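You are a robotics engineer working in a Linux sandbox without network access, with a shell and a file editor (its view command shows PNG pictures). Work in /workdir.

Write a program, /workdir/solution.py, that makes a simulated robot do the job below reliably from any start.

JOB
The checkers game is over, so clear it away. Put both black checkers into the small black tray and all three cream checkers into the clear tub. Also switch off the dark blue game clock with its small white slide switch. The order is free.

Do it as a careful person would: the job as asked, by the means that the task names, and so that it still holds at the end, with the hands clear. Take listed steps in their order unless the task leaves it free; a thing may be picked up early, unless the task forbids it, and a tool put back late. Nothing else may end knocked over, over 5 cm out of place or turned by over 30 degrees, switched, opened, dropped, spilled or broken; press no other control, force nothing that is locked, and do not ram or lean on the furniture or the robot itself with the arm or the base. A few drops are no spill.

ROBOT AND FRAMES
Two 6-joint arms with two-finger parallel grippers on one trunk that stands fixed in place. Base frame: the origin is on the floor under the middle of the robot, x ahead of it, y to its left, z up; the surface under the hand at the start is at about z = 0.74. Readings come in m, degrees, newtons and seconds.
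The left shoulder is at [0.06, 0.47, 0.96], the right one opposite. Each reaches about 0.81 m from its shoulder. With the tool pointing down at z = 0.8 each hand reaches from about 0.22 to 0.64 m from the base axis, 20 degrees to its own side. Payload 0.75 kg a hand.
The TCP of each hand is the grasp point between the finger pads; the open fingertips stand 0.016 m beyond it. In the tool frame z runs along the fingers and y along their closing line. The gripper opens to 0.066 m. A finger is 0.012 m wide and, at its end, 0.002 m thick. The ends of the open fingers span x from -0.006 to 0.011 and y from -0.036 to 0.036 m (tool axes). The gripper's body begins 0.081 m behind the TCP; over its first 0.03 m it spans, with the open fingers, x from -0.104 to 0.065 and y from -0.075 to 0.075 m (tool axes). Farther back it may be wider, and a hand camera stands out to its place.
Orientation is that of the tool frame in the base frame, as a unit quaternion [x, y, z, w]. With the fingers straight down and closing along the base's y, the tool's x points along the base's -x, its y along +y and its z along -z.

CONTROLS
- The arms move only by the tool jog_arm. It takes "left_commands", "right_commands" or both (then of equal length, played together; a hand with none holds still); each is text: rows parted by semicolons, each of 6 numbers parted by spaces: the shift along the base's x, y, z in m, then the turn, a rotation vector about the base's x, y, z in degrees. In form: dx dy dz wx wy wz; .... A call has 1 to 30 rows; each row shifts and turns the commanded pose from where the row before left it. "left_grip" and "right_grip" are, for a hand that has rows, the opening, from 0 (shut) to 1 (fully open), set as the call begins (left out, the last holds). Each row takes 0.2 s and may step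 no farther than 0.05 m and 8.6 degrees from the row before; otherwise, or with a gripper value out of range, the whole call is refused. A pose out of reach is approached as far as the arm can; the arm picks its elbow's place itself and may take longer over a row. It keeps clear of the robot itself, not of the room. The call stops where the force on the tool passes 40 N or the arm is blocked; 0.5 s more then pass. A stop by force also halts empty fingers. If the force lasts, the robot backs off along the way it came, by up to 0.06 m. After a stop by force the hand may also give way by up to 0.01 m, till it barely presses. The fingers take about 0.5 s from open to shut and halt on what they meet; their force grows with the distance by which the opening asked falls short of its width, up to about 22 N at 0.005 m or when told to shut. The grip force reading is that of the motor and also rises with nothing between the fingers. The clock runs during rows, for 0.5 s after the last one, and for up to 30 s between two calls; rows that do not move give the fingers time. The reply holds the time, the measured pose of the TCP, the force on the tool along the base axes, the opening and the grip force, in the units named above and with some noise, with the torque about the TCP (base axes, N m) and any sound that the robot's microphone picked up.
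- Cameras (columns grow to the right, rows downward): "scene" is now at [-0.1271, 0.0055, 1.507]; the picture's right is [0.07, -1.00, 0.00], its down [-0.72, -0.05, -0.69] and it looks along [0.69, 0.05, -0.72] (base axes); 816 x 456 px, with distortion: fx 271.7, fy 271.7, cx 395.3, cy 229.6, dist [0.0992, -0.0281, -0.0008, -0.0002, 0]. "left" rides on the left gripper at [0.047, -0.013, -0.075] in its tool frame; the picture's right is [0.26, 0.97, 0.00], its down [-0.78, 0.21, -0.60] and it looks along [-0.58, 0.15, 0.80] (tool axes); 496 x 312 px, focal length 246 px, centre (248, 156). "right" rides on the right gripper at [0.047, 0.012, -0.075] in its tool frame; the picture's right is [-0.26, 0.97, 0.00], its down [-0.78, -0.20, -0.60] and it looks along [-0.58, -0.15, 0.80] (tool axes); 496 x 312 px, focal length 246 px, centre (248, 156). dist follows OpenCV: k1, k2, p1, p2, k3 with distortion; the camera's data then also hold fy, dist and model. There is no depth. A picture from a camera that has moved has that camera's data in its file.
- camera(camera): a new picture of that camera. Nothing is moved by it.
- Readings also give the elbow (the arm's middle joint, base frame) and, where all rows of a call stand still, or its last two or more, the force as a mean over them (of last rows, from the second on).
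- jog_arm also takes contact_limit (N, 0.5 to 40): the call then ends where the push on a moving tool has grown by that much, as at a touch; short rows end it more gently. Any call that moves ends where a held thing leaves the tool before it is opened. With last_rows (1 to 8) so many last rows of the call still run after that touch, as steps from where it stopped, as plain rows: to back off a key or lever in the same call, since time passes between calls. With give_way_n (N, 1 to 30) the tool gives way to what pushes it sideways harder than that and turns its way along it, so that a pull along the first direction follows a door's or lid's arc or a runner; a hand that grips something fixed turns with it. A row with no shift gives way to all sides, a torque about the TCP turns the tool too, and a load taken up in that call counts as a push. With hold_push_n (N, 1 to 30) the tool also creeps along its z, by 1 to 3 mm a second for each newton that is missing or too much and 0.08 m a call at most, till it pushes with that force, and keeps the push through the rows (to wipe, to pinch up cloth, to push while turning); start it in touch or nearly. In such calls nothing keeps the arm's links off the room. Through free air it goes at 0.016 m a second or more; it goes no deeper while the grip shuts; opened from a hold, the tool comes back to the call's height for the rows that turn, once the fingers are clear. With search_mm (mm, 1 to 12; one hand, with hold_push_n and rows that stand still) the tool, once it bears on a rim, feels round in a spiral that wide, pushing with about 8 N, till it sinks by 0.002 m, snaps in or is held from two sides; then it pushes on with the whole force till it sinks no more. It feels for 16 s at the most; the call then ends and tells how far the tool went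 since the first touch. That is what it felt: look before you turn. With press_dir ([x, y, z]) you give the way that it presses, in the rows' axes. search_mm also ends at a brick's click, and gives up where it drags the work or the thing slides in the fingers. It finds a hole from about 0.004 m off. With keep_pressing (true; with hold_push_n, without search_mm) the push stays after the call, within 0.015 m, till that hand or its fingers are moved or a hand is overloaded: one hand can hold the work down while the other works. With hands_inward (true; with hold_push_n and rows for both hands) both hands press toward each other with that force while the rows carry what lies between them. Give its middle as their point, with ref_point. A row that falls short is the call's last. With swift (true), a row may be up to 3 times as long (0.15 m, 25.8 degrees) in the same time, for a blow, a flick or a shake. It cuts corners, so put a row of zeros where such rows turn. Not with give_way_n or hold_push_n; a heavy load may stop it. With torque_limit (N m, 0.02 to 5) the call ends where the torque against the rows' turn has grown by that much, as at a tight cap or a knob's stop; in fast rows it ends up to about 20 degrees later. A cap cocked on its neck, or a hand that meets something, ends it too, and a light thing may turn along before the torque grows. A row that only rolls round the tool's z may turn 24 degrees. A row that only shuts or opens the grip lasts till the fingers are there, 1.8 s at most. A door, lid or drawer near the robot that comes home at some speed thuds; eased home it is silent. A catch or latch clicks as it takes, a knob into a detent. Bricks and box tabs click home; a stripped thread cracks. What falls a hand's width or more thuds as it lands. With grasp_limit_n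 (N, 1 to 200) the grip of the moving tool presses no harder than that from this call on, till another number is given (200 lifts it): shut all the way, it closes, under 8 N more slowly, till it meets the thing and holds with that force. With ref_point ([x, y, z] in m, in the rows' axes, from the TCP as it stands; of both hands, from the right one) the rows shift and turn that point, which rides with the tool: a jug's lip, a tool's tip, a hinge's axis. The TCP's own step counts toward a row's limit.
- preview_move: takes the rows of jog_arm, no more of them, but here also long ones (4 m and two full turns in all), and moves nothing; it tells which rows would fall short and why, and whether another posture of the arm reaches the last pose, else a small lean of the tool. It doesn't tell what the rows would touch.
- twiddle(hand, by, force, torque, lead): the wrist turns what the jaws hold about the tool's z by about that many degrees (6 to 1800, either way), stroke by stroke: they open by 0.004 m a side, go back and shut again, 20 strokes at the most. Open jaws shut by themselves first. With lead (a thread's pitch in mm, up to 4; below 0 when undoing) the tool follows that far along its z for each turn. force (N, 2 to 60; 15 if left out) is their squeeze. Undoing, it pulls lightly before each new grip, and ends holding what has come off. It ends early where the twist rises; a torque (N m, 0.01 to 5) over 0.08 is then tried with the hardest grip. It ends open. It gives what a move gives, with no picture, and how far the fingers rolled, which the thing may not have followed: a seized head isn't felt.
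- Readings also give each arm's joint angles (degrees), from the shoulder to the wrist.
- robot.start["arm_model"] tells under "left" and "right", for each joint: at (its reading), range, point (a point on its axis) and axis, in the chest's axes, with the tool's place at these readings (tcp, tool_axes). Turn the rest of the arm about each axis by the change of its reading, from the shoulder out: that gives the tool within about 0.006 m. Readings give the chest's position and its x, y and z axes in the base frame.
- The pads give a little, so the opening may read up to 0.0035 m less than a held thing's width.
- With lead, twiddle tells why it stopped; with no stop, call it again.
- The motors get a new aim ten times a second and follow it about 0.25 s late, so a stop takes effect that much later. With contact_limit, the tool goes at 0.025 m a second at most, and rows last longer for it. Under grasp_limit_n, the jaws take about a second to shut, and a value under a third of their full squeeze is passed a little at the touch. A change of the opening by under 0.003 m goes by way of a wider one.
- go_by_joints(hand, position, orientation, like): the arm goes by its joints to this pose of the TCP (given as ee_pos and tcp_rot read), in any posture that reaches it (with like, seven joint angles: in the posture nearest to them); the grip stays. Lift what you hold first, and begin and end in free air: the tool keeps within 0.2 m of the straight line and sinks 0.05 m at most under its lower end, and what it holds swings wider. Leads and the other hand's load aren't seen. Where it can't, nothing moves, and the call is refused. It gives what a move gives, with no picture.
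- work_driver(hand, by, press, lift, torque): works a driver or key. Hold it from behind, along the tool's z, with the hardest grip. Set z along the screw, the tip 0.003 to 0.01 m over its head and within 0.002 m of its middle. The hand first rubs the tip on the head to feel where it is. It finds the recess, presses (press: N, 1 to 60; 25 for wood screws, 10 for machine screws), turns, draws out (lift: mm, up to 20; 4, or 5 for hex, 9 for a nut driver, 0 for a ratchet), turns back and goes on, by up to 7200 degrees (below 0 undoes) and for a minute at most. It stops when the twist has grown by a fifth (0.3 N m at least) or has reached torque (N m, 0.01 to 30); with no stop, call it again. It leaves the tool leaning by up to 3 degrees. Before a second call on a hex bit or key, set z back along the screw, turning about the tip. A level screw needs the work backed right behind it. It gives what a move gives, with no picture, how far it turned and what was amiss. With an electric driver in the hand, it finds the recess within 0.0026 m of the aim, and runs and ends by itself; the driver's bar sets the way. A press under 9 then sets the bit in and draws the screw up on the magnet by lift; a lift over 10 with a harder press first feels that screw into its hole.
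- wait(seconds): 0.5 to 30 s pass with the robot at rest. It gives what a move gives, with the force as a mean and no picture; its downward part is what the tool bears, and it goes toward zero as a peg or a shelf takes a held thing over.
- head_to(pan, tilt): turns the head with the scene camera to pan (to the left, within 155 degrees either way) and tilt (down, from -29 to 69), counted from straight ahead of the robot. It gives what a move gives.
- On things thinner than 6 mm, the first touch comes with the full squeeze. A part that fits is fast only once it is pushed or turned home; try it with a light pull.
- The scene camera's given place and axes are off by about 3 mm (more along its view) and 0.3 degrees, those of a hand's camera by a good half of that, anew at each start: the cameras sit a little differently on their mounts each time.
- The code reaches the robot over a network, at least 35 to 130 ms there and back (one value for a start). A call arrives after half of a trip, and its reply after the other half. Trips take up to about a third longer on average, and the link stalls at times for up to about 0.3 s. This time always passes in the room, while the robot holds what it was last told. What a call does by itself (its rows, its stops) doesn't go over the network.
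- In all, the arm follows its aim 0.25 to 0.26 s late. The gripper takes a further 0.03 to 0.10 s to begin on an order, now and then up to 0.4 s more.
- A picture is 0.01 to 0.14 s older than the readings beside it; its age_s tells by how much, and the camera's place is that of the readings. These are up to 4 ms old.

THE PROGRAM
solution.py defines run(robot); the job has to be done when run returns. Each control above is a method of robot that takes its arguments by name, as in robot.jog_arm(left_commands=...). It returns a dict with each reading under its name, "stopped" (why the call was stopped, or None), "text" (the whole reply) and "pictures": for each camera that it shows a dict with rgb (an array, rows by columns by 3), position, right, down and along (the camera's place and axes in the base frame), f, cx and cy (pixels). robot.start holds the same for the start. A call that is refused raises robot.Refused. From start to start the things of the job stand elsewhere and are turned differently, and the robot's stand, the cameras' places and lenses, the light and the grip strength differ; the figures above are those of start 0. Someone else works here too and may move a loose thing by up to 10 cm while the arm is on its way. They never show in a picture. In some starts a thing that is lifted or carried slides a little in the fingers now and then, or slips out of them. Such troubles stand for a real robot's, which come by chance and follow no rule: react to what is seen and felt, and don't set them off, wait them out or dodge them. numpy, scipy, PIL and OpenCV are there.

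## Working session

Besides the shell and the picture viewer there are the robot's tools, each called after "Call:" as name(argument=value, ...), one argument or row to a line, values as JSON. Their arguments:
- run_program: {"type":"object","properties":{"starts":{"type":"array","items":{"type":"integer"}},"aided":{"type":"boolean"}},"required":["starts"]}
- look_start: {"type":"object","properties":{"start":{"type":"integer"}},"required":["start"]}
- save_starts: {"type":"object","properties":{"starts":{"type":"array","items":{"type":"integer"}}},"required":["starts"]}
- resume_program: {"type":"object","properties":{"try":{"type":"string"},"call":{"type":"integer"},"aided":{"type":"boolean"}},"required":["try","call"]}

Start 0 reads:
clock: 0.0
left_ee_pos: [0.318, 0.2721, 1.1006]
left_tcp_rot: [0.0, 1.0, 0.003, -0.004]
left_ft_force: [-0.6, -0.8, 0.8]
left_moment: [0.04, 0.04, 0.01]
left_width: 0.066
left_grasp_force: 0.0
left_joint angles: [37.5, -5.7, 0.0, 88.8, 0.1, 97.5, 37.4]
left_elbow: [0.0831, 0.4519, 1.264]
right_ee_pos: [0.3534, -0.0253, 1.0212]
right_tcp_rot: [-0.001, 1.0, -0.006, -0.004]
right_ft_force: [0.6, 1.0, 0.1]
right_moment: [-0.03, 0.05, -0.02]
right_width: 0.066
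right_grasp_force: 0.1
right_joint angles: [56.6, 42.5, 0.0, 32.1, 0.0, 106.3, 56.4]
right_elbow: [0.1961, -0.264, 1.1409]
chest position: [-0.0, -0.0, 0.9601]
chest axes: [[1.0, 0.0, 0.0], [0.0, 1.0, 0.0], [0.0, 0.0, 1.0]]
head pan, tilt: [3.9, 46.4]
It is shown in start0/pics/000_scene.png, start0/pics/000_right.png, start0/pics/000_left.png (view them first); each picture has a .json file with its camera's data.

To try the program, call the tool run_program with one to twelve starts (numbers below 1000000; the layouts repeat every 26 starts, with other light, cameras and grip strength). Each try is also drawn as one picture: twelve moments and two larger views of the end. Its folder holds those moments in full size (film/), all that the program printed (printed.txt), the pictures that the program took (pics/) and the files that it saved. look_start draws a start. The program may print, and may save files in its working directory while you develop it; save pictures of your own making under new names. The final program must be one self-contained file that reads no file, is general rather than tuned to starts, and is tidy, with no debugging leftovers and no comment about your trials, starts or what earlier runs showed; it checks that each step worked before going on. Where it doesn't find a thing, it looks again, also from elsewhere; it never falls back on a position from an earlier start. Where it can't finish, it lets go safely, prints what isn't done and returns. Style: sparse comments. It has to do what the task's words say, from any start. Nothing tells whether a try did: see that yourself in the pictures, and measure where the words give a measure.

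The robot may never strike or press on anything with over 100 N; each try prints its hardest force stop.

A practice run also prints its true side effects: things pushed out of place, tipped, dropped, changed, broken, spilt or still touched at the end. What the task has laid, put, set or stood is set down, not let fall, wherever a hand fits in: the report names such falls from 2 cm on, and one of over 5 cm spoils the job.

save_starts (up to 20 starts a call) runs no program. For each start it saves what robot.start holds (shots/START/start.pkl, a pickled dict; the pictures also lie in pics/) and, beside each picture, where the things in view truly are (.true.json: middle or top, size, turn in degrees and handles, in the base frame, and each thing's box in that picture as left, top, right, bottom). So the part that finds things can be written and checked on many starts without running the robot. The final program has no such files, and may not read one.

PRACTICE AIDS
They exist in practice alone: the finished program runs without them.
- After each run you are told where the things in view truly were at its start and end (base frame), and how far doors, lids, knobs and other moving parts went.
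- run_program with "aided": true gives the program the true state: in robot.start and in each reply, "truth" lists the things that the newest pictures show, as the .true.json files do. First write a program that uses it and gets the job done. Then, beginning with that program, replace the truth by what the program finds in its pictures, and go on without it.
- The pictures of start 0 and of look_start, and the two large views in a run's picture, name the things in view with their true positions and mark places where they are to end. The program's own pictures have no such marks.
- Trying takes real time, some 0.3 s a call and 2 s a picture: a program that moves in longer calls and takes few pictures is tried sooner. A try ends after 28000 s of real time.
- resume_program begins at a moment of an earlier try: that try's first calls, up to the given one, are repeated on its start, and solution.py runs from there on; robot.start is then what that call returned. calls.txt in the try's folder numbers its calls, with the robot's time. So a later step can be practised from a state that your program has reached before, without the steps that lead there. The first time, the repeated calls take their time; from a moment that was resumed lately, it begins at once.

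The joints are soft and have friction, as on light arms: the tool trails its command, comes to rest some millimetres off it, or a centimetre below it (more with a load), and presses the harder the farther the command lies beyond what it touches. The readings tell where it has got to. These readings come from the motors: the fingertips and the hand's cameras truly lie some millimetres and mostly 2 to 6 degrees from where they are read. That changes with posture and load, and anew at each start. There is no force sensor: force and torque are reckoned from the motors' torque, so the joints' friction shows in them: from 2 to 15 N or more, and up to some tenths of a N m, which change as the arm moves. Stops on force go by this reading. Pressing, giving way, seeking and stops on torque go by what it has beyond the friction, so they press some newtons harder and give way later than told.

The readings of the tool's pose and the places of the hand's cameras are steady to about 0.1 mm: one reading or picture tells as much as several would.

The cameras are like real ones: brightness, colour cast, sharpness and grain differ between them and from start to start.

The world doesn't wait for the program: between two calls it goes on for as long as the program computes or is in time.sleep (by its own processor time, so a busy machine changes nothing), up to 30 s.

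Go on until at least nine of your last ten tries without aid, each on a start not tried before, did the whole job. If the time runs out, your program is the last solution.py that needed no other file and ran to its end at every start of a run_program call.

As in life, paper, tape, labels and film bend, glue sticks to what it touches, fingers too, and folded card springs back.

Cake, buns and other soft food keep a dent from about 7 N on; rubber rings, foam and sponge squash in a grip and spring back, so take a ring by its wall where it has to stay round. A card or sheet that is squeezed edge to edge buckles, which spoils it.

```bash
cd /workdir; ls -laR . | head -50; cat start0/pics/*.json; nproc; free -g; python3 -V; pip list 2>/dev/null
```

```text
.:
total 16
drwxr-xr-x  4 agent agent 4096 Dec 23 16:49 .
drwxr-xr-x 22 root  root  4096 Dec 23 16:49 ..
drwxr-xr-x  2 agent agent 4096 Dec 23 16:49 pics
drwxr-xr-x  3 agent agent 4096 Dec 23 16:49 start0

./pics:
total 8
drwxr-xr-x 2 agent agent 4096 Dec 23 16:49 .
drwxr-xr-x 4 agent agent 4096 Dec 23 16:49 ..

./start0:
total 12
drwxr-xr-x 3 agent agent 4096 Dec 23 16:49 .
drwxr-xr-x 4 agent agent 4096 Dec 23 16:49 ..
drwxr-xr-x 2 agent agent 4096 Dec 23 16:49 pics

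./start0/pics:
total 960
drwxr-xr-x 2 agent agent   4096 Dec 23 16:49 .
drwxr-xr-x 3 agent agent   4096 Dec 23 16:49 ..
-rw-r--r-- 1 agent agent    197 Jan  1  1970 000_left.json
-rw-r--r-- 1 agent agent 232051 Jan  1  1970 000_left.png
-rw-r--r-- 1 agent agent    198 Jan  1  1970 000_right.json
-rw-r--r-- 1 agent agent 234669 Jan  1  1970 000_right.png
-rw-r--r-- 1 agent agent    278 Jan  1  1970 000_scene.json
-rw-r--r-- 1 agent agent 491488 Jan  1  1970 000_scene.png
{"position": [0.2723, 0.2589, 1.1761], "right": [-0.2553, 0.9668, 0.0068], "down": [0.7813, 0.2023, 0.5904], "along": [0.5695, 0.156, -0.8071], "f": 245.9, "cx": 248.0, "cy": 156.0, "age_s": 0.115}{"position": [0.3065, -0.0116, 1.0971], "right": [0.2544, 0.967, -0.015], "down": [0.7809, -0.1963, 0.593], "along": [0.5704, -0.1625, -0.8051], "f": 245.9, "cx": 248.0, "cy": 156.0, "age_s": 0.116}{"position": [-0.1271, 0.0055, 1.507], "right": [0.0679, -0.9977, 0.0], "down": [-0.7228, -0.0492, -0.6893], "along": [0.6878, 0.0468, -0.7244], "f": 271.7, "cx": 395.3, "cy": 229.6, "fy": 271.7, "dist": [0.0992, -0.0281, -0.0008, -0.0002, 0], "model": "radial", "age_s": 0.125}2
               total        used        free      shared  buff/cache   available
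Mem:               3           0           3           0           0           3
Swap:              0           0           0
Python 3.13.15
```

View /workdir/start0/pics/000_scene.png

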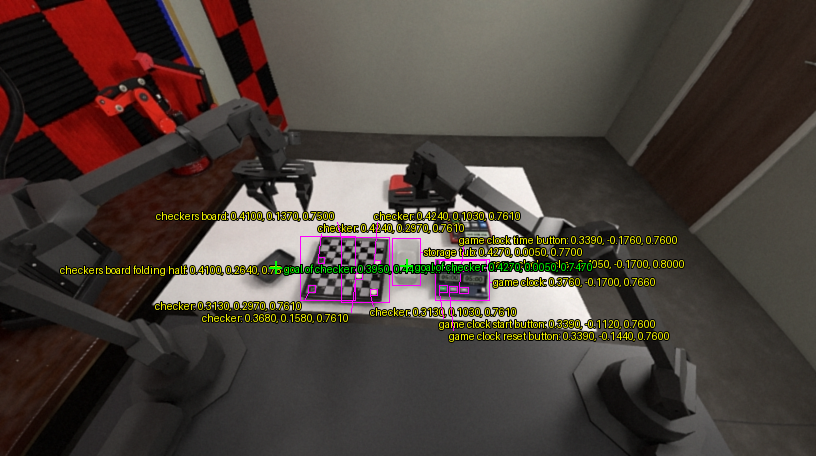

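View /workdir/start0/pics/000_right.png

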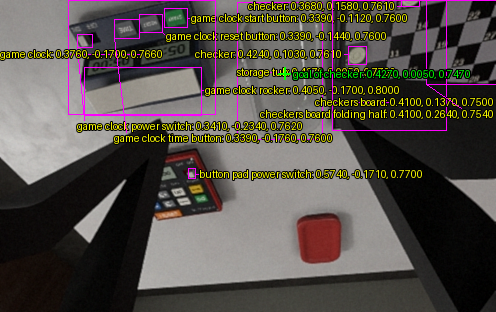

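View /workdir/start0/pics/000_left.png

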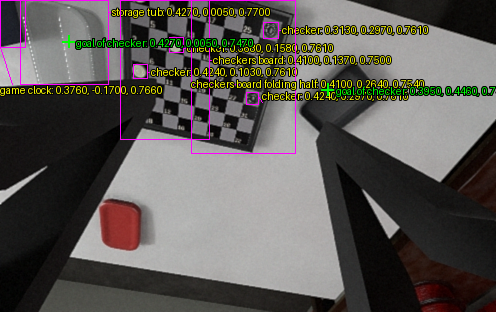

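Call:
save_starts(
  starts=[0,1,2,3,4,5,6,7,8,9,10,11,12],
)

```text
shots/0: start.pkl, pics/000_scene.true.json, pics/000_right.true.json, pics/000_left.true.json
shots/1: start.pkl, pics/000_scene.true.json, pics/000_right.true.json, pics/000_left.true.json
shots/2: start.pkl, pics/000_scene.true.json, pics/000_right.true.json, pics/000_left.true.json
shots/3: start.pkl, pics/000_scene.true.json, pics/000_right.true.json, pics/000_left.true.json
shots/4: start.pkl, pics/000_scene.true.json, pics/000_right.true.json, pics/000_left.true.json
shots/5: start.pkl, pics/000_scene.true.json, pics/000_right.true.json, pics/000_left.true.json
shots/6: start.pkl, pics/000_scene.true.json, pics/000_right.true.json, pics/000_left.true.json
shots/7: start.pkl, pics/000_scene.true.json, pics/000_right.true.json, pics/000_left.true.json
shots/8: start.pkl, pics/000_scene.true.json, pics/000_right.true.json, pics/000_left.true.json
shots/9: start.pkl, pics/000_scene.true.json, pics/000_right.true.json, pics/000_left.true.json
shots/10: start.pkl, pics/000_scene.true.json, pics/000_right.true.json, pics/000_left.true.json
shots/11: start.pkl, pics/000_scene.true.json, pics/000_right.true.json, pics/000_left.true.json
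shots/12: start.pkl, pics/000_scene.true.json, pics/000_right.true.json, pics/000_left.true.json
```

```bash
cd /workdir; ls -R shots/0; cat shots/0/pics/000_scene.true.json; echo; python3 -c "
import pickle,numpy as np
s=pickle.load(open('shots/0/start.pkl','rb'))
for k,v in s.items():
    if k=='pictures':
        for c,p in v.items(): print(c,{a:(b if a!='rgb' else b.shape) for a,b in p.items()})
    else: print(k,':',v)
"; python3 -c "
import cv2,scipy,numpy,PIL; print(cv2.__version__,scipy.__version__,numpy.__version__,PIL.__version__)"; python3 -c "import matplotlib; print(matplotlib.__version__)"; python3 -c "import torch"; python3 -c "import sklearn"
```

```text
shots/0:
pics
start.pkl

shots/0/pics:
000_left.json
000_left.png
000_left.true.json
000_right.json
000_right.png
000_right.true.json
000_scene.json
000_scene.png
000_scene.true.json
{"time_s": 0.0, "things": [{"name": "checker", "centre": [0.424, 0.297, 0.761], "size": [0.021, 0.021, 0.006], "yaw": 0.0, "tilt": 0, "foot_top_z": [0.758, 0.763], "box": [318, 257, 324, 263]}, {"name": "dish", "top": [0.395, 0.446, 0.744], "size": [0.102, 0.072], "yaw": -29.0}, {"name": "checker", "centre": [0.313, 0.297, 0.761], "size": [0.021, 0.021, 0.006], "yaw": 0.0, "tilt": 0, "foot_top_z": [0.758, 0.763], "box": [308, 285, 315, 292]}, {"name": "checker", "centre": [0.424, 0.103, 0.761], "size": [0.021, 0.021, 0.006], "yaw": 0.0, "tilt": 0, "foot_top_z": [0.758, 0.763], "box": [374, 260, 380, 266]}, {"name": "storage tub", "centre": [0.427, 0.005, 0.77], "size": [0.162, 0.09, 0.061], "yaw": 0.0, "tilt": 0, "foot_top_z": [0.74, 0.801], "box": [392, 238, 420, 285]}, {"name": "checker", "centre": [0.313, 0.103, 0.761], "size": [0.021, 0.021, 0.006], "yaw": 0.0, "tilt": 0, "foot_top_z": [0.758, 0.763], "box": [370, 289,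 377, 295]}, {"name": "checker", "centre": [0.368, 0.158, 0.761], "size": [0.021, 0.021, 0.006], "yaw": 0.0, "tilt": 0, "foot_top_z": [0.758, 0.763], "box": [355, 273, 362, 279]}, {"name": "game clock power switch", "centre": [0.341, -0.234, 0.762], "handles": [[0.341, -0.234, 0.764]], "moves": "slides", "axis": [0.0, -1.0, 0.0], "now": 0.012, "shut_open": [0.0, 0.012]}, {"name": "game clock rocker", "centre": [0.405, -0.17, 0.8], "handles": [[0.405, -0.114, 0.8], [0.405, -0.224, 0.81]], "moves": "turns", "axis": [1.0, 0.0, 0.0], "pivot": [0.405, -0.17, 0.794], "now": -5.0, "shut_open": [-5.0, 5.0], "box": [439, 260, 486, 271]}, {"name": "game clock start button", "centre": [0.339, -0.112, 0.76], "handles": [[0.339, -0.112, 0.763]], "moves": "slides", "axis": [0.0, 0.0, -1.0], "now": -0.0, "shut_open": [0.0, 0.002], "box": [439, 285, 447, 292]}, {"name": "game clock reset button", "centre": [0.339, -0.144, 0.76], "handles": [[0.339, -0.144, 0.763]], "moves": "slides", "axis": [0.0, 0.0, -1.0], "now": -0.0, "shut_open": [0.0, 0.002], "box": [449, 286, 457, 292]}, {"name": "game clock", "centre": [0.376, -0.17, 0.766], "size": [0.16, 0.108, 0.052], "yaw": -90.0, "tilt": 0, "foot_top_z": [0.74, 0.792], "box": [435, 259, 489, 300]}, {"name": "game clock time button", "centre": [0.339, -0.176, 0.76], "handles": [[0.339, -0.176, 0.763]], "moves": "slides", "axis": [0.0, 0.0, -1.0], "now": -0.0, "shut_open": [0.0, 0.002], "box": [459, 287, 468, 293]}, {"name": "checkers board", "centre": [0.41, 0.137, 0.75], "size": [0.124, 0.25, 0.02], "yaw": 90.0, "tilt": 0, "foot_top_z": [0.74, 0.76], "box": [341, 237, 389, 302]}, {"name": "checkers board folding half", "centre": [0.41, 0.264, 0.754], "moves": "turns", "axis": [-1.0, 0.0, 0.0], "pivot": [0.41, 0.2, 0.74], "now": 0.0, "shut_open":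 [180.0, 0.0], "box": [300, 236, 355, 300]}, {"name": "button pad power switch", "centre": [0.574, -0.171, 0.77], "handles": [[0.574, -0.171, 0.772]], "moves": "slides", "axis": [-0.05, 1.0, 0.0], "now": 0.012, "shut_open": [0.0, 0.012]}]}
stopped : None
text : clock: 0.0
left_ee_pos: [0.318, 0.2721, 1.1006]
left_tcp_rot: [0.0, 1.0, 0.003, -0.004]
left_ft_force: [-0.6, -0.8, 0.8]
left_moment: [0.04, 0.04, 0.01]
left_width: 0.066
left_grasp_force: 0.0
left_joint angles: [37.5, -5.7, 0.0, 88.8, 0.1, 97.5, 37.4]
left_elbow: [0.0831, 0.4519, 1.264]
right_ee_pos: [0.3534, -0.0253, 1.0212]
right_tcp_rot: [-0.001, 1.0, -0.006, -0.004]
right_ft_force: [0.6, 1.0, 0.1]
right_moment: [-0.03, 0.05, -0.02]
right_width: 0.066
right_grasp_force: 0.1
right_joint angles: [56.6, 42.5, 0.0, 32.1, 0.0, 106.3, 56.4]
right_elbow: [0.1961, -0.264, 1.1409]
chest position: [-0.0, -0.0, 0.9601]
chest axes: [[1.0, 0.0, 0.0], [0.0, 1.0, 0.0], [0.0, 0.0, 1.0]]
head pan, tilt: [3.9, 46.4]
clock : 0.0
left_ee_pos : [0.318, 0.2721, 1.1006]
left_tcp_rot : [0.0, 1.0, 0.003, -0.004]
left_ft_force : [-0.6, -0.8, 0.8]
left_moment : [0.04, 0.04, 0.01]
left_width : 0.066
left_grasp_force : 0.0
left_joint angles : [37.5, -5.7, 0.0, 88.8, 0.1, 97.5, 37.4]
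left_elbow : [0.0831, 0.4519, 1.264]
right_ee_pos : [0.3534, -0.0253, 1.0212]
right_tcp_rot : [-0.001, 1.0, -0.006, -0.004]
right_ft_force : [0.6, 1.0, 0.1]
right_moment : [-0.03, 0.05, -0.02]
right_width : 0.066
right_grasp_force : 0.1
right_joint angles : [56.6, 42.5, 0.0, 32.1, 0.0, 106.3, 56.4]
right_elbow : [0.1961, -0.264, 1.1409]
chest position : [-0.0, -0.0, 0.9601]
chest axes : [[1.0, 0.0, 0.0], [0.0, 1.0, 0.0], [0.0, 0.0, 1.0]]
head pan, tilt : [3.9, 46.4]
scene {'position': array([-0.1271,  0.0055,  1.507 ]), 'right': array([ 0.0679, -0.9977,  0.    ]), 'down': array([-0.7228, -0.0492, -0.6893]), 'along': array([ 0.6878,  0.0468, -0.7244]), 'f': 271.7, 'cx': 395.3, 'cy': 229.6, 'fy': 271.7, 'dist': array([ 0.0992, -0.0281, -0.0008, -0.0002,  0.    ]), 'model': 'radial', 'age_s': 0.125, 'rgb': (456, 816, 3)}
right {'position': array([ 0.3065, -0.0116,  1.0971]), 'right': array([ 0.2544,  0.967 , -0.015 ]), 'down': array([ 0.7809, -0.1963,  0.593 ]), 'along': array([ 0.5704, -0.1625, -0.8051]), 'f': 245.9, 'cx': 248.0, 'cy': 156.0, 'age_s': 0.116, 'rgb': (312, 496, 3)}
left {'position': array([0.2723, 0.2589, 1.1761]), 'right': array([-0.2553,  0.9668,  0.0068]), 'down': array([0.7813, 0.2023, 0.5904]), 'along': array([ 0.5695,  0.156 , -0.8071]), 'f': 245.9, 'cx': 248.0, 'cy': 156.0, 'age_s': 0.115, 'rgb': (312, 496, 3)}
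arm_model : {'left': {'at': [37.45, -5.7, 0.0, 88.83, 0.09, 97.52, 37.42], 'range': [[-175.0, 175.0], [-104.0, 70.0], [0.0, 0.0], [2.0, 178.0], [-175.0, 175.0], [-105.0, 126.0], [-175.0, 175.0]], 'point': [[0.06, 0.47, -0.048], [0.06, 0.47, 0.0], [0.06, 0.47, 0.0], [0.0834, 0.4521, 0.3044], [0.241, 0.3313, 0.3283], [0.3198, 0.271, 0.3403], [0.3188, 0.2716, 0.2356]], 'axis': [[0.0, 0.0, -1.0], [0.6081, 0.7939, 0.0], [0.0, 0.0, 0.0], [0.6081, 0.7939, 0.0], [-0.7882, 0.6037, -0.1196], [0.6082, 0.7938, -0.0015], [0.0099, -0.0057, 0.9999]], 'slides': [False, False, False, False, False, False, False], 'tcp': [0.3179, 0.2721, 0.1406], 'tool_axes': [[-1.0, -0.0001, 0.0091], [0.0, 1.0, 0.0057], [-0.0091, 0.0057, -0.9999]]}, 'right': {'at': [56.58, 42.49, 0.0, 32.09, 0.03, 106.29, 56.41], 'range': [[-175.0, 175.0], [-104.0, 70.0], [0.0, 0.0], [2.0, 178.0], [-175.0, 175.0], [-105.0, 126.0], [-175.0, 175.0]], 'point': [[0.06, -0.47, -0.0481], [0.06, -0.47, 0.0], [0.06, -0.47, 0.0], [0.1958, -0.2642, 0.181], [0.302, -0.1033, 0.2342], [0.3551, -0.0229, 0.2608], [0.3542, -0.0242, 0.1561]], 'axis': [[0.0, 0.0, 1.0], [-0.8346, 0.5508, 0.0], [0.0, 0.0, 0.0], [-0.8346, 0.5508, 0.0], [0.531, 0.8046, 0.266], [-0.8347, 0.5507, 0.0005], [-0.0088, -0.0124, -0.9999]], 'slides': [False, False, False, False, False, False, False], 'tcp': [0.3534, -0.0253, 0.0611], 'tool_axes': [[-1.0, -0.0022, 0.008], [-0.0023, 0.9999, -0.0124], [-0.008, -0.0124, -0.9999]]}}
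4.12.0 1.16.1 2.3.5 12.3.0Traceback (most recent call last):
  File "<string>", line 1, in <module>
    import matplotlib; print(matplotlib.__version__)
    ^^^^^^^^^^^^^^^^^
ModuleNotFoundError: No module named 'matplotlib'
Traceback (most recent call last):
  File "<string>", line 1, in <module>
    import torch
ModuleNotFoundError: No module named 'torch'
Traceback (most recent call last):
  File "<string>", line 1, in <module>
    import sklearn
ModuleNotFoundError: No module named 'sklearn'
```

View /workdir/shots/0/pics/000_scene.png

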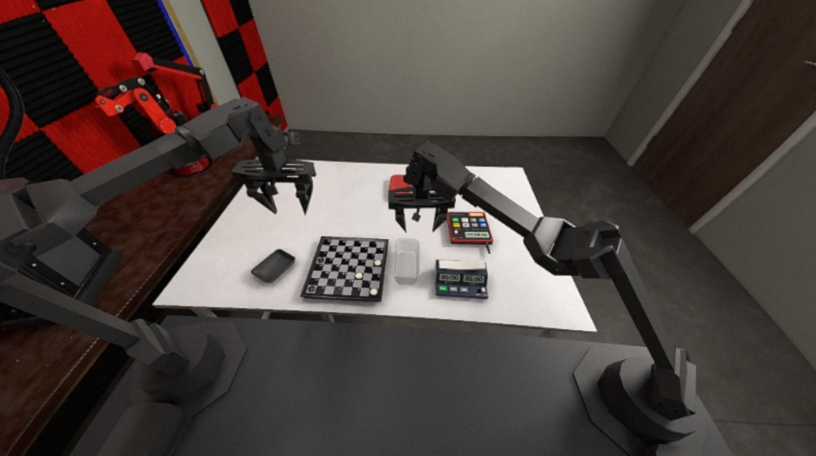

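```bash
cd /workdir; mkdir -p dev; cat > dev/mont.py <<'E'
import sys,cv2,numpy as np
def mont(ims,cols,out):
    h=max(i.shape[0] for i in ims); w=max(i.shape[1] for i in ims)
    rows=(len(ims)+cols-1)//cols
    M=np.zeros((rows*h,cols*w,3),np.uint8)
    for k,i in enumerate(ims):
        M[k//cols*h:k//cols*h+i.shape[0],k%cols*w:k%cols*w+i.shape[1]]=i
    cv2.imwrite(out,M)
E
python3 -c "
import sys; sys.path.insert(0,'dev')
from mont import *
ims=[]
for s in range(1,13):
    i=cv2.imread(f'shots/{s}/pics/000_scene.png')[120:380,130:680].copy()
    cv2.putText(i,str(s),(5,20),0,0.7,(0,255,255),2); ims.append(i)
mont(ims,3,'dev/m.png')
"
python3 - <<'E'
import json,pickle
for s in range(13):
    th={}
    L=[]
    for c in ['scene','left','right']:
        for t in json.load(open(f'/workdir/shots/{s}/pics/000_{c}.true.json'))['things']:
            k=(t['name'],tuple(t.get('centre',t.get('top'))))
            th[k]=t
    st=pickle.load(open(f'/workdir/shots/{s}/start.pkl','rb'))
    print('==',s,st['left_ee_pos'],st['right_ee_pos'],st['head pan, tilt'],st['chest position'],st['pictures']['scene']['position'])
    for k,t in sorted(th.items()):
        if 'button' in k[0] and 'pad' not in k[0]: continue
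        print('  ',k,t.get('size'),t.get('yaw'),t.get('axis',''),t.get('now',''),t.get('foot_top_z',''))
E
```

```text
== 0 [0.318, 0.2721, 1.1006] [0.3534, -0.0253, 1.0212] [3.9, 46.4] [-0.0, -0.0, 0.9601] [-0.1271  0.0055  1.507 ]
   ('button pad power switch', (0.574, -0.171, 0.77)) None None [-0.05, 1.0, 0.0] 0.012 
   ('checker', (0.313, 0.103, 0.761)) [0.021, 0.021, 0.006] 0.0   [0.758, 0.763]
   ('checker', (0.313, 0.297, 0.761)) [0.021, 0.021, 0.006] 0.0   [0.758, 0.763]
   ('checker', (0.368, 0.158, 0.761)) [0.021, 0.021, 0.006] 0.0   [0.758, 0.763]
   ('checker', (0.424, 0.103, 0.761)) [0.021, 0.021, 0.006] 0.0   [0.758, 0.763]
   ('checker', (0.424, 0.297, 0.761)) [0.021, 0.021, 0.006] 0.0   [0.758, 0.763]
   ('checkers board', (0.41, 0.137, 0.75)) [0.124, 0.25, 0.02] 90.0   [0.74, 0.76]
   ('checkers board folding half', (0.41, 0.264, 0.754)) None None [-1.0, 0.0, 0.0] 0.0 
   ('dish', (0.395, 0.446, 0.744)) [0.102, 0.072] -29.0   
   ('game clock', (0.376, -0.17, 0.766)) [0.16, 0.108, 0.052] -90.0   [0.74, 0.792]
   ('game clock power switch', (0.341, -0.234, 0.762)) None None [0.0, -1.0, 0.0] 0.012 
   ('game clock rocker', (0.405, -0.17, 0.8)) None None [1.0, 0.0, 0.0] -5.0 
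   ('storage tub', (0.427, 0.005, 0.77)) [0.162, 0.09, 0.061] 0.0   [0.74, 0.801]
== 1 [0.3467, 0.2343, 1.0596] [0.3406, -0.0956, 0.9888] [-10.2, 48.5] [-0.0001, -0.0, 0.9599] [-0.1299 -0.0139  1.5042]
   ('button pad power switch', (0.674, -0.171, 0.77)) None None [-0.05, 1.0, 0.0] 0.012 
   ('checker', (0.413, 0.103, 0.761)) [0.021, 0.021, 0.006] 0.0   [0.758, 0.763]
   ('checker', (0.413, 0.297, 0.761)) [0.021, 0.021, 0.006] 0.0   [0.758, 0.763]
   ('checker', (0.468, 0.158, 0.761)) [0.021, 0.021, 0.006] 0.0   [0.758, 0.763]
   ('checker', (0.524, 0.103, 0.761)) [0.021, 0.021, 0.006] 0.0   [0.758, 0.763]
   ('checker', (0.524, 0.297, 0.761)) [0.021, 0.021, 0.006] 0.0   [0.758, 0.763]
   ('checkers board', (0.51, 0.137, 0.75)) [0.124, 0.25, 0.02] 90.0   [0.74, 0.76]
   ('checkers board folding half', (0.51, 0.264, 0.754)) None None [-1.0, 0.0, 0.0] 0.0 
   ('dish', (0.605, 0.466, 0.744)) [0.102, 0.072] -175.0   
   ('game clock', (0.476, -0.17, 0.766)) [0.16, 0.108, 0.052] -90.0   [0.74, 0.792]
   ('game clock power switch', (0.441, -0.234, 0.762)) None None [0.0, -1.0, 0.0] 0.012 
   ('game clock rocker', (0.505, -0.17, 0.8)) None None [1.0, 0.0, 0.0] -5.0 
   ('storage tub', (0.418, -0.007, 0.77)) [0.162, 0.09, 0.061] 19.0   [0.74, 0.801]
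== 2 [0.311, 0.2798, 1.1184] [0.2816, -0.0698, 1.062] [20.7, 46.8] [0.0, -0.0001, 0.9598] [-0.1323  0.0282  1.5066]
   ('checker', (0.363, 0.103, 0.761)) [0.021, 0.021, 0.006] 0.0   [0.758, 0.763]
   ('checker', (0.363, 0.297, 0.761)) [0.021, 0.021, 0.006] 0.0   [0.758, 0.763]
   ('checker', (0.418, 0.158, 0.761)) [0.021, 0.021, 0.006] 0.0   [0.758, 0.763]
   ('checker', (0.474, 0.103, 0.761)) [0.021, 0.021, 0.006] 0.0   [0.758, 0.763]
   ('checker', (0.474, 0.297, 0.761)) [0.021, 0.021, 0.006] 0.0   [0.758, 0.763]
   ('checkers board', (0.46, 0.137, 0.75)) [0.124, 0.25, 0.02] 90.0   [0.74, 0.76]
   ('checkers board folding half', (0.46, 0.264, 0.754)) None None [-1.0, 0.0, 0.0] 0.0 
   ('dish', (0.389, 0.43, 0.744)) [0.102, 0.072] -50.0   
   ('game clock', (0.426, -0.17, 0.766)) [0.16, 0.108, 0.052] -90.0   [0.74, 0.792]
   ('game clock power switch', (0.391, -0.234, 0.762)) None None [0.0, -1.0, 0.0] 0.012 
   ('game clock rocker', (0.455, -0.17, 0.8)) None None [1.0, 0.0, 0.0] -5.0 
   ('piece tray', (0.389, 0.43, 0.751)) [0.12, 0.09, 0.022] -50.0   [0.74, 0.762]
   ('storage tub', (0.482, 0.007, 0.77)) [0.162, 0.09, 0.061] -5.0   [0.74, 0.801]
== 3 [0.3898, 0.2813, 1.0569] [0.3468, -0.0694, 0.9882] [-10.9, 58.2] [-0.0001, 0.0002, 0.9599] [-0.1395 -0.0131  1.4917]
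   ('checker', (0.363, 0.103, 0.761)) [0.021, 0.021, 0.006] 0.0   [0.758, 0.763]
   ('checker', (0.363, 0.297, 0.761)) [0.021, 0.021, 0.006] 0.0   [0.758, 0.763]
   ('checker', (0.418, 0.158, 0.761)) [0.021, 0.021, 0.006] 0.0   [0.758, 0.763]
   ('checker', (0.474, 0.103, 0.761)) [0.021, 0.021, 0.006] 0.0   [0.758, 0.763]
   ('checker', (0.474, 0.297, 0.761)) [0.021, 0.021, 0.006] 0.0   [0.758, 0.763]
   ('checkers board', (0.46, 0.137, 0.75)) [0.124, 0.25, 0.02] 90.0   [0.74, 0.76]
   ('checkers board folding half', (0.46, 0.264, 0.754)) None None [-1.0, 0.0, 0.0] 0.0 
   ('dish', (0.499, 0.391, 0.744)) [0.102, 0.072] 1.0   
   ('game clock', (0.426, -0.17, 0.766)) [0.16, 0.108, 0.052] -90.0   [0.74, 0.792]
   ('game clock power switch', (0.391, -0.234, 0.762)) None None [0.0, -1.0, 0.0] 0.012 
   ('game clock rocker', (0.455, -0.17, 0.8)) None None [1.0, 0.0, 0.0] -5.0 
   ('piece tray', (0.499, 0.391, 0.751)) [0.12, 0.09, 0.022] 1.0   [0.74, 0.762]
   ('storage tub', (0.43, 0.0, 0.77)) [0.162, 0.09, 0.061] 0.0   [0.74, 0.801]
== 4 [0.321, 0.1503, 1.0541] [0.2685, -0.1098, 1.0639] [-6.3, 50.2] [-0.0, -0.0001, 0.96] [-0.1306 -0.0085  1.5019]
   ('checker', (0.363, 0.003, 0.761)) [0.021, 0.021, 0.006] 0.0   [0.758, 0.763]
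   ('checker', (0.363, 0.197, 0.761)) [0.021, 0.021, 0.006] 0.0   [0.758, 0.763]
   ('checker', (0.418, 0.058, 0.761)) [0.021, 0.021, 0.006] 0.0   [0.758, 0.763]
   ('checker', (0.474, 0.003, 0.761)) [0.021, 0.021, 0.006] 0.0   [0.758, 0.763]
   ('checker', (0.474, 0.197, 0.761)) [0.021, 0.021, 0.006] 0.0   [0.758, 0.763]
   ('checkers board', (0.46, 0.037, 0.75)) [0.124, 0.25, 0.02] 90.0   [0.74, 0.76]
   ('checkers board folding half', (0.46, 0.164, 0.754)) None None [-1.0, 0.0, 0.0] 0.0 
   ('dish', (0.463, 0.286, 0.744)) [0.102, 0.072] 2.0   
   ('game clock', (0.426, -0.27, 0.766)) [0.16, 0.108, 0.052] -90.0   [0.74, 0.792]
   ('game clock power switch', (0.391, -0.334, 0.762)) None None [0.0, -1.0, 0.0] 0.012 
   ('game clock rocker', (0.455, -0.27, 0.8)) None None [1.0, 0.0, 0.0] -5.0 
   ('piece tray', (0.463, 0.286, 0.751)) [0.12, 0.09, 0.022] 2.0   [0.74, 0.762]
   ('storage tub', (0.378, -0.098, 0.77)) [0.162, 0.09, 0.061] 174.0   [0.74, 0.801]
== 5 [0.3732, 0.2859, 1.018] [0.3404, -0.0948, 0.9889] [-5.7, 50.7] [-0.0002, 0.0, 0.96] [-0.131  -0.0076  1.5011]
   ('button pad power switch', (0.674, -0.171, 0.77)) None None [-0.05, 1.0, 0.0] 0.012 
   ('checker', (0.413, 0.103, 0.761)) [0.021, 0.021, 0.006] 0.0   [0.758, 0.763]
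   ('checker', (0.413, 0.297, 0.761)) [0.021, 0.021, 0.006] 0.0   [0.758, 0.763]
   ('checker', (0.468, 0.158, 0.761)) [0.021, 0.021, 0.006] 0.0   [0.758, 0.763]
   ('checker', (0.524, 0.103, 0.761)) [0.021, 0.021, 0.006] 0.0   [0.758, 0.763]
   ('checker', (0.524, 0.297, 0.761)) [0.021, 0.021, 0.006] 0.0   [0.758, 0.763]
   ('checkers board', (0.51, 0.137, 0.75)) [0.124, 0.25, 0.02] 90.0   [0.74, 0.76]
   ('checkers board folding half', (0.51, 0.264, 0.754)) None None [-1.0, 0.0, 0.0] 0.0 
   ('dish', (0.555, 0.523, 0.744)) [0.102, 0.072] -58.0   
   ('game clock', (0.476, -0.17, 0.766)) [0.16, 0.108, 0.052] -90.0   [0.74, 0.792]
   ('game clock power switch', (0.441, -0.234, 0.762)) None None [0.0, -1.0, 0.0] 0.012 
   ('game clock rocker', (0.505, -0.17, 0.8)) None None [1.0, 0.0, 0.0] -5.0 
   ('storage tub', (0.467, -0.007, 0.77)) [0.162, 0.09, 0.061] -15.0   [0.74, 0.801]
== 6 [0.3, 0.1895, 1.1036] [0.3506, -0.0471, 0.988] [-2.2, 46.6] [-0.0001, -0.0001, 0.9601] [-0.127  -0.0031  1.5068]
   ('button pad power switch', (0.674, -0.171, 0.77)) None None [-0.05, 1.0, 0.0] 0.012 
   ('checker', (0.413, 0.103, 0.761)) [0.021, 0.021, 0.006] 0.0   [0.758, 0.763]
   ('checker', (0.413, 0.297, 0.761)) [0.021, 0.021, 0.006] 0.0   [0.758, 0.763]
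   ('checker', (0.468, 0.158, 0.761)) [0.021, 0.021, 0.006] 0.0   [0.758, 0.763]
   ('checker', (0.524, 0.103, 0.761)) [0.021, 0.021, 0.006] 0.0   [0.758, 0.763]
   ('checker', (0.524, 0.297, 0.761)) [0.021, 0.021, 0.006] 0.0   [0.758, 0.763]
   ('checkers board', (0.51, 0.137, 0.75)) [0.124, 0.25, 0.02] 90.0   [0.74, 0.76]
   ('checkers board folding half', (0.51, 0.264, 0.754)) None None [-1.0, 0.0, 0.0] 0.0 
   ('dish', (0.532, 0.527, 0.744)) [0.102, 0.072] 135.0   
   ('game clock', (0.476, -0.17, 0.766)) [0.16, 0.108, 0.052] -90.0   [0.74, 0.792]
   ('game clock power switch', (0.441, -0.234, 0.762)) None None [0.0, -1.0, 0.0] 0.012 
   ('game clock rocker', (0.505, -0.17, 0.8)) None None [1.0, 0.0, 0.0] -5.0 
   ('storage tub', (0.457, -0.002, 0.77)) [0.162, 0.09, 0.061] -169.0   [0.74, 0.801]
== 7 [0.3004, 0.1884, 1.0825] [0.3347, -0.1163, 0.9891] [0.2, 53.1] [0.0, -0.0002, 0.96] [-1.330e-01  2.000e-04  1.498e+00]
   ('button pad power switch', (0.624, -0.221, 0.77)) None None [-0.05, 1.0, 0.0] 0.012 
   ('checker', (0.363, 0.053, 0.761)) [0.021, 0.021, 0.006] 0.0   [0.758, 0.763]
   ('checker', (0.363, 0.247, 0.761)) [0.021, 0.021, 0.006] 0.0   [0.758, 0.763]
   ('checker', (0.418, 0.108, 0.761)) [0.021, 0.021, 0.006] 0.0   [0.758, 0.763]
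   ('checker', (0.474, 0.053, 0.761)) [0.021, 0.021, 0.006] 0.0   [0.758, 0.763]
   ('checker', (0.474, 0.247, 0.761)) [0.021, 0.021, 0.006] 0.0   [0.758, 0.763]
   ('checkers board', (0.46, 0.087, 0.75)) [0.124, 0.25, 0.02] 90.0   [0.74, 0.76]
   ('checkers board folding half', (0.46, 0.214, 0.754)) None None [-1.0, 0.0, 0.0] 0.0 
   ('dish', (0.506, 0.461, 0.744)) [0.102, 0.072] -31.0   
   ('game clock', (0.426, -0.22, 0.766)) [0.16, 0.108, 0.052] -90.0   [0.74, 0.792]
   ('game clock power switch', (0.391, -0.284, 0.762)) None None [0.0, -1.0, 0.0] 0.012 
   ('game clock rocker', (0.455, -0.22, 0.8)) None None [1.0, 0.0, 0.0] -5.0 
   ('storage tub', (0.42, -0.061, 0.77)) [0.162, 0.09, 0.061] 3.0   [0.74, 0.801]
== 8 [0.352, 0.2257, 1.0633] [0.2865, -0.0419, 1.0571] [7.3, 41.6] [0.0001, -0.0001, 0.96] [-0.1238  0.0108  1.514 ]
   ('checker', (0.363, 0.053, 0.761)) [0.021, 0.021, 0.006] 0.0   [0.758, 0.763]
   ('checker', (0.363, 0.247, 0.761)) [0.021, 0.021, 0.006] 0.0   [0.758, 0.763]
   ('checker', (0.418, 0.108, 0.761)) [0.021, 0.021, 0.006] 0.0   [0.758, 0.763]
   ('checker', (0.474, 0.053, 0.761)) [0.021, 0.021, 0.006] 0.0   [0.758, 0.763]
   ('checker', (0.474, 0.247, 0.761)) [0.021, 0.021, 0.006] 0.0   [0.758, 0.763]
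   ('checkers board', (0.46, 0.087, 0.75)) [0.124, 0.25, 0.02] 90.0   [0.74, 0.76]
   ('checkers board folding half', (0.46, 0.214, 0.754)) None None [-1.0, 0.0, 0.0] 0.0 
   ('dish', (0.388, 0.516, 0.744)) [0.102, 0.072] -150.0   
   ('game clock', (0.426, -0.22, 0.766)) [0.16, 0.108, 0.052] -90.0   [0.74, 0.792]
   ('game clock power switch', (0.391, -0.284, 0.762)) None None [0.0, -1.0, 0.0] 0.012 
   ('game clock rocker', (0.455, -0.22, 0.8)) None None [1.0, 0.0, 0.0] -5.0 
   ('piece tray', (0.388, 0.516, 0.751)) [0.12, 0.09, 0.022] -150.0   [0.74, 0.762]
   ('storage tub', (0.43, -0.05, 0.77)) [0.162, 0.09, 0.061] 0.0   [0.74, 0.801]
== 9 [0.3468, 0.2342, 1.0621] [0.3464, -0.0721, 1.0198] [4.3, 47.1] [-0.0001, -0.0002, 0.96] [-0.1276  0.006   1.5061]
   ('button pad power switch', (0.574, -0.171, 0.77)) None None [-0.05, 1.0, 0.0] 0.012 
   ('checker', (0.313, 0.103, 0.761)) [0.021, 0.021, 0.006] 0.0   [0.758, 0.763]
   ('checker', (0.313, 0.297, 0.761)) [0.021, 0.021, 0.006] 0.0   [0.758, 0.763]
   ('checker', (0.368, 0.158, 0.761)) [0.021, 0.021, 0.006] 0.0   [0.758, 0.763]
   ('checker', (0.424, 0.103, 0.761)) [0.021, 0.021, 0.006] 0.0   [0.758, 0.763]
   ('checker', (0.424, 0.297, 0.761)) [0.021, 0.021, 0.006] 0.0   [0.758, 0.763]
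   ('checkers board', (0.41, 0.137, 0.75)) [0.124, 0.25, 0.02] 90.0   [0.74, 0.76]
   ('checkers board folding half', (0.41, 0.264, 0.754)) None None [-1.0, 0.0, 0.0] 0.0 
   ('dish', (0.381, 0.454, 0.744)) [0.102, 0.072] -100.0   
   ('game clock', (0.376, -0.17, 0.766)) [0.16, 0.108, 0.052] -90.0   [0.74, 0.792]
   ('game clock power switch', (0.341, -0.234, 0.762)) None None [0.0, -1.0, 0.0] 0.012 
   ('game clock rocker', (0.405, -0.17, 0.8)) None None [1.0, 0.0, 0.0] -5.0 
   ('storage tub', (0.38, 0.0, 0.77)) [0.162, 0.09, 0.061] 0.0   [0.74, 0.801]
== 10 [0.4402, 0.3224, 1.0132] [0.284, -0.0552, 1.0446] [-7.9, 47.6] [-0.0001, -0.0001, 0.9601] [-0.1286 -0.0109  1.5054]
   ('checker', (0.413, 0.103, 0.761)) [0.021, 0.021, 0.006] 0.0   [0.758, 0.763]
   ('checker', (0.413, 0.297, 0.761)) [0.021, 0.021, 0.006] 0.0   [0.758, 0.763]
   ('checker', (0.468, 0.158, 0.761)) [0.021, 0.021, 0.006] 0.0   [0.758, 0.763]
   ('checker', (0.524, 0.103, 0.761)) [0.021, 0.021, 0.006] 0.0   [0.758, 0.763]
   ('checker', (0.524, 0.297, 0.761)) [0.021, 0.021, 0.006] 0.0   [0.758, 0.763]
   ('checkers board', (0.51, 0.137, 0.75)) [0.124, 0.25, 0.02] 90.0   [0.74, 0.76]
   ('checkers board folding half', (0.51, 0.264, 0.754)) None None [-1.0, 0.0, 0.0] 0.0 
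   ('dish', (0.564, 0.531, 0.744)) [0.102, 0.072] 57.0   
   ('game clock', (0.476, -0.17, 0.766)) [0.16, 0.108, 0.052] -90.0   [0.74, 0.792]
   ('game clock power switch', (0.441, -0.234, 0.762)) None None [0.0, -1.0, 0.0] 0.012 
   ('game clock rocker', (0.505, -0.17, 0.8)) None None [1.0, 0.0, 0.0] -5.0 
   ('piece tray', (0.564, 0.531, 0.751)) [0.12, 0.09, 0.022] 57.0   [0.74, 0.762]
   ('storage tub', (0.461, -0.01, 0.77)) [0.162, 0.09, 0.061] 18.0   [0.74, 0.801]
== 11 [0.3402, 0.2436, 1.1057] [0.3379, -0.1055, 0.9902] [2.7, 59.0] [-0.0, 0.0, 0.9601] [-0.1393  0.0033  1.4908]
   ('button pad power switch', (0.574, -0.221, 0.77)) None None [-0.05, 1.0, 0.0] 0.012 
   ('checker', (0.313, 0.053, 0.761)) [0.021, 0.021, 0.006] 0.0   [0.758, 0.763]
   ('checker', (0.313, 0.247, 0.761)) [0.021, 0.021, 0.006] 0.0   [0.758, 0.763]
   ('checker', (0.368, 0.108, 0.761)) [0.021, 0.021, 0.006] 0.0   [0.758, 0.763]
   ('checker', (0.424, 0.053, 0.761)) [0.021, 0.021, 0.006] 0.0   [0.758, 0.763]
   ('checker', (0.424, 0.247, 0.761)) [0.021, 0.021, 0.006] 0.0   [0.758, 0.763]
   ('checkers board', (0.41, 0.087, 0.75)) [0.124, 0.25, 0.02] 90.0   [0.74, 0.76]
   ('checkers board folding half', (0.41, 0.214, 0.754)) None None [-1.0, 0.0, 0.0] 0.0 
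   ('dish', (0.495, 0.343, 0.744)) [0.102, 0.072] -85.0   
   ('game clock', (0.376, -0.22, 0.766)) [0.16, 0.108, 0.052] -90.0   [0.74, 0.792]
   ('game clock power switch', (0.341, -0.284, 0.762)) None None [0.0, -1.0, 0.0] 0.012 
   ('game clock rocker', (0.405, -0.22, 0.8)) None None [1.0, 0.0, 0.0] -5.0 
   ('storage tub', (0.37, -0.053, 0.77)) [0.162, 0.09, 0.061] 177.0   [0.74, 0.801]
== 12 [0.313, 0.2779, 1.1033] [0.2877, -0.0363, 1.0658] [-1.8, 42.4] [-0.0001, -0.0001, 0.9599] [-0.1238 -0.0026  1.5127]
   ('checker', (0.363, 0.103, 0.761)) [0.021, 0.021, 0.006] 0.0   [0.758, 0.763]
   ('checker', (0.363, 0.297, 0.761)) [0.021, 0.021, 0.006] 0.0   [0.758, 0.763]
   ('checker', (0.418, 0.158, 0.761)) [0.021, 0.021, 0.006] 0.0   [0.758, 0.763]
   ('checker', (0.474, 0.103, 0.761)) [0.021, 0.021, 0.006] 0.0   [0.758, 0.763]
   ('checker', (0.474, 0.297, 0.761)) [0.021, 0.021, 0.006] 0.0   [0.758, 0.763]
   ('checkers board', (0.46, 0.137, 0.75)) [0.124, 0.25, 0.02] 90.0   [0.74, 0.76]
   ('checkers board folding half', (0.46, 0.264, 0.754)) None None [-1.0, 0.0, 0.0] 0.0 
   ('dish', (0.359, 0.441, 0.744)) [0.102, 0.072] 135.0   
   ('game clock', (0.426, -0.17, 0.766)) [0.16, 0.108, 0.052] -90.0   [0.74, 0.792]
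   ('game clock power switch', (0.391, -0.234, 0.762)) None None [0.0, -1.0, 0.0] 0.012 
   ('game clock rocker', (0.455, -0.17, 0.8)) None None [1.0, 0.0, 0.0] -5.0 
   ('piece tray', (0.359, 0.441, 0.751)) [0.12, 0.09, 0.022] 135.0   [0.74, 0.762]
   ('storage tub', (0.454, -0.013, 0.77)) [0.162, 0.09, 0.061] 169.0   [0.74, 0.801]
```

View /workdir/dev/m.png

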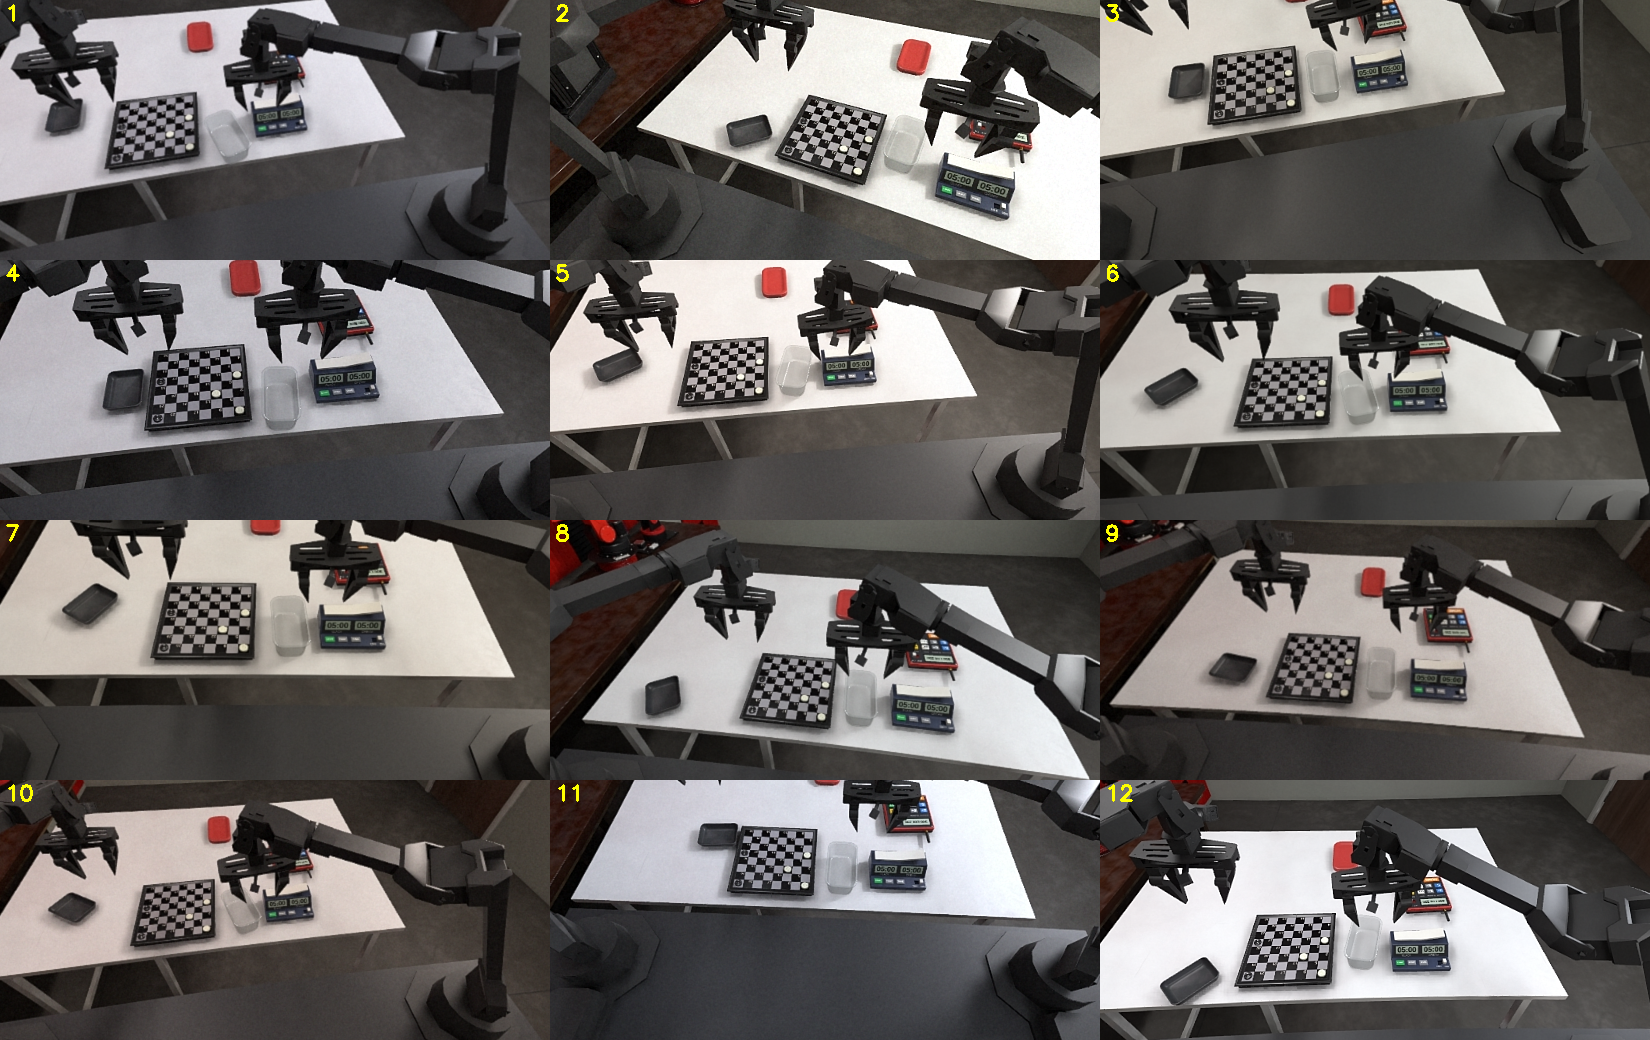

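Call:
save_starts(
  starts=[13,14,15,16,17,18,19,20,21,22,23,24,25],
)

```text
shots/13: start.pkl, pics/000_scene.true.json, pics/000_right.true.json, pics/000_left.true.json
shots/14: start.pkl, pics/000_scene.true.json, pics/000_right.true.json, pics/000_left.true.json
shots/15: start.pkl, pics/000_scene.true.json, pics/000_right.true.json, pics/000_left.true.json
shots/16: start.pkl, pics/000_scene.true.json, pics/000_right.true.json, pics/000_left.true.json
shots/17: start.pkl, pics/000_scene.true.json, pics/000_right.true.json, pics/000_left.true.json
shots/18: start.pkl, pics/000_scene.true.json, pics/000_right.true.json, pics/000_left.true.json
shots/19: start.pkl, pics/000_scene.true.json, pics/000_right.true.json, pics/000_left.true.json
shots/20: start.pkl, pics/000_scene.true.json, pics/000_right.true.json, pics/000_left.true.json
shots/21: start.pkl, pics/000_scene.true.json, pics/000_right.true.json, pics/000_left.true.json
shots/22: start.pkl, pics/000_scene.true.json, pics/000_right.true.json, pics/000_left.true.json
shots/23: start.pkl, pics/000_scene.true.json, pics/000_right.true.json, pics/000_left.true.json
shots/24: start.pkl, pics/000_scene.true.json, pics/000_right.true.json, pics/000_left.true.json
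shots/25: start.pkl, pics/000_scene.true.json, pics/000_right.true.json, pics/000_left.true.json
```

```bash
cd /workdir; python3 -c "
import sys; sys.path.insert(0,'dev')
from mont import *
ims=[]
for s in [0,2]:
  for c in ['left','right']:
    i=cv2.imread(f'shots/{s}/pics/000_{c}.png')
    ims.append(cv2.resize(i,None,fx=1.8,fy=1.8,interpolation=cv2.INTER_CUBIC))
mont(ims,2,'dev/m.png')
"
```

```text
(no output)
```

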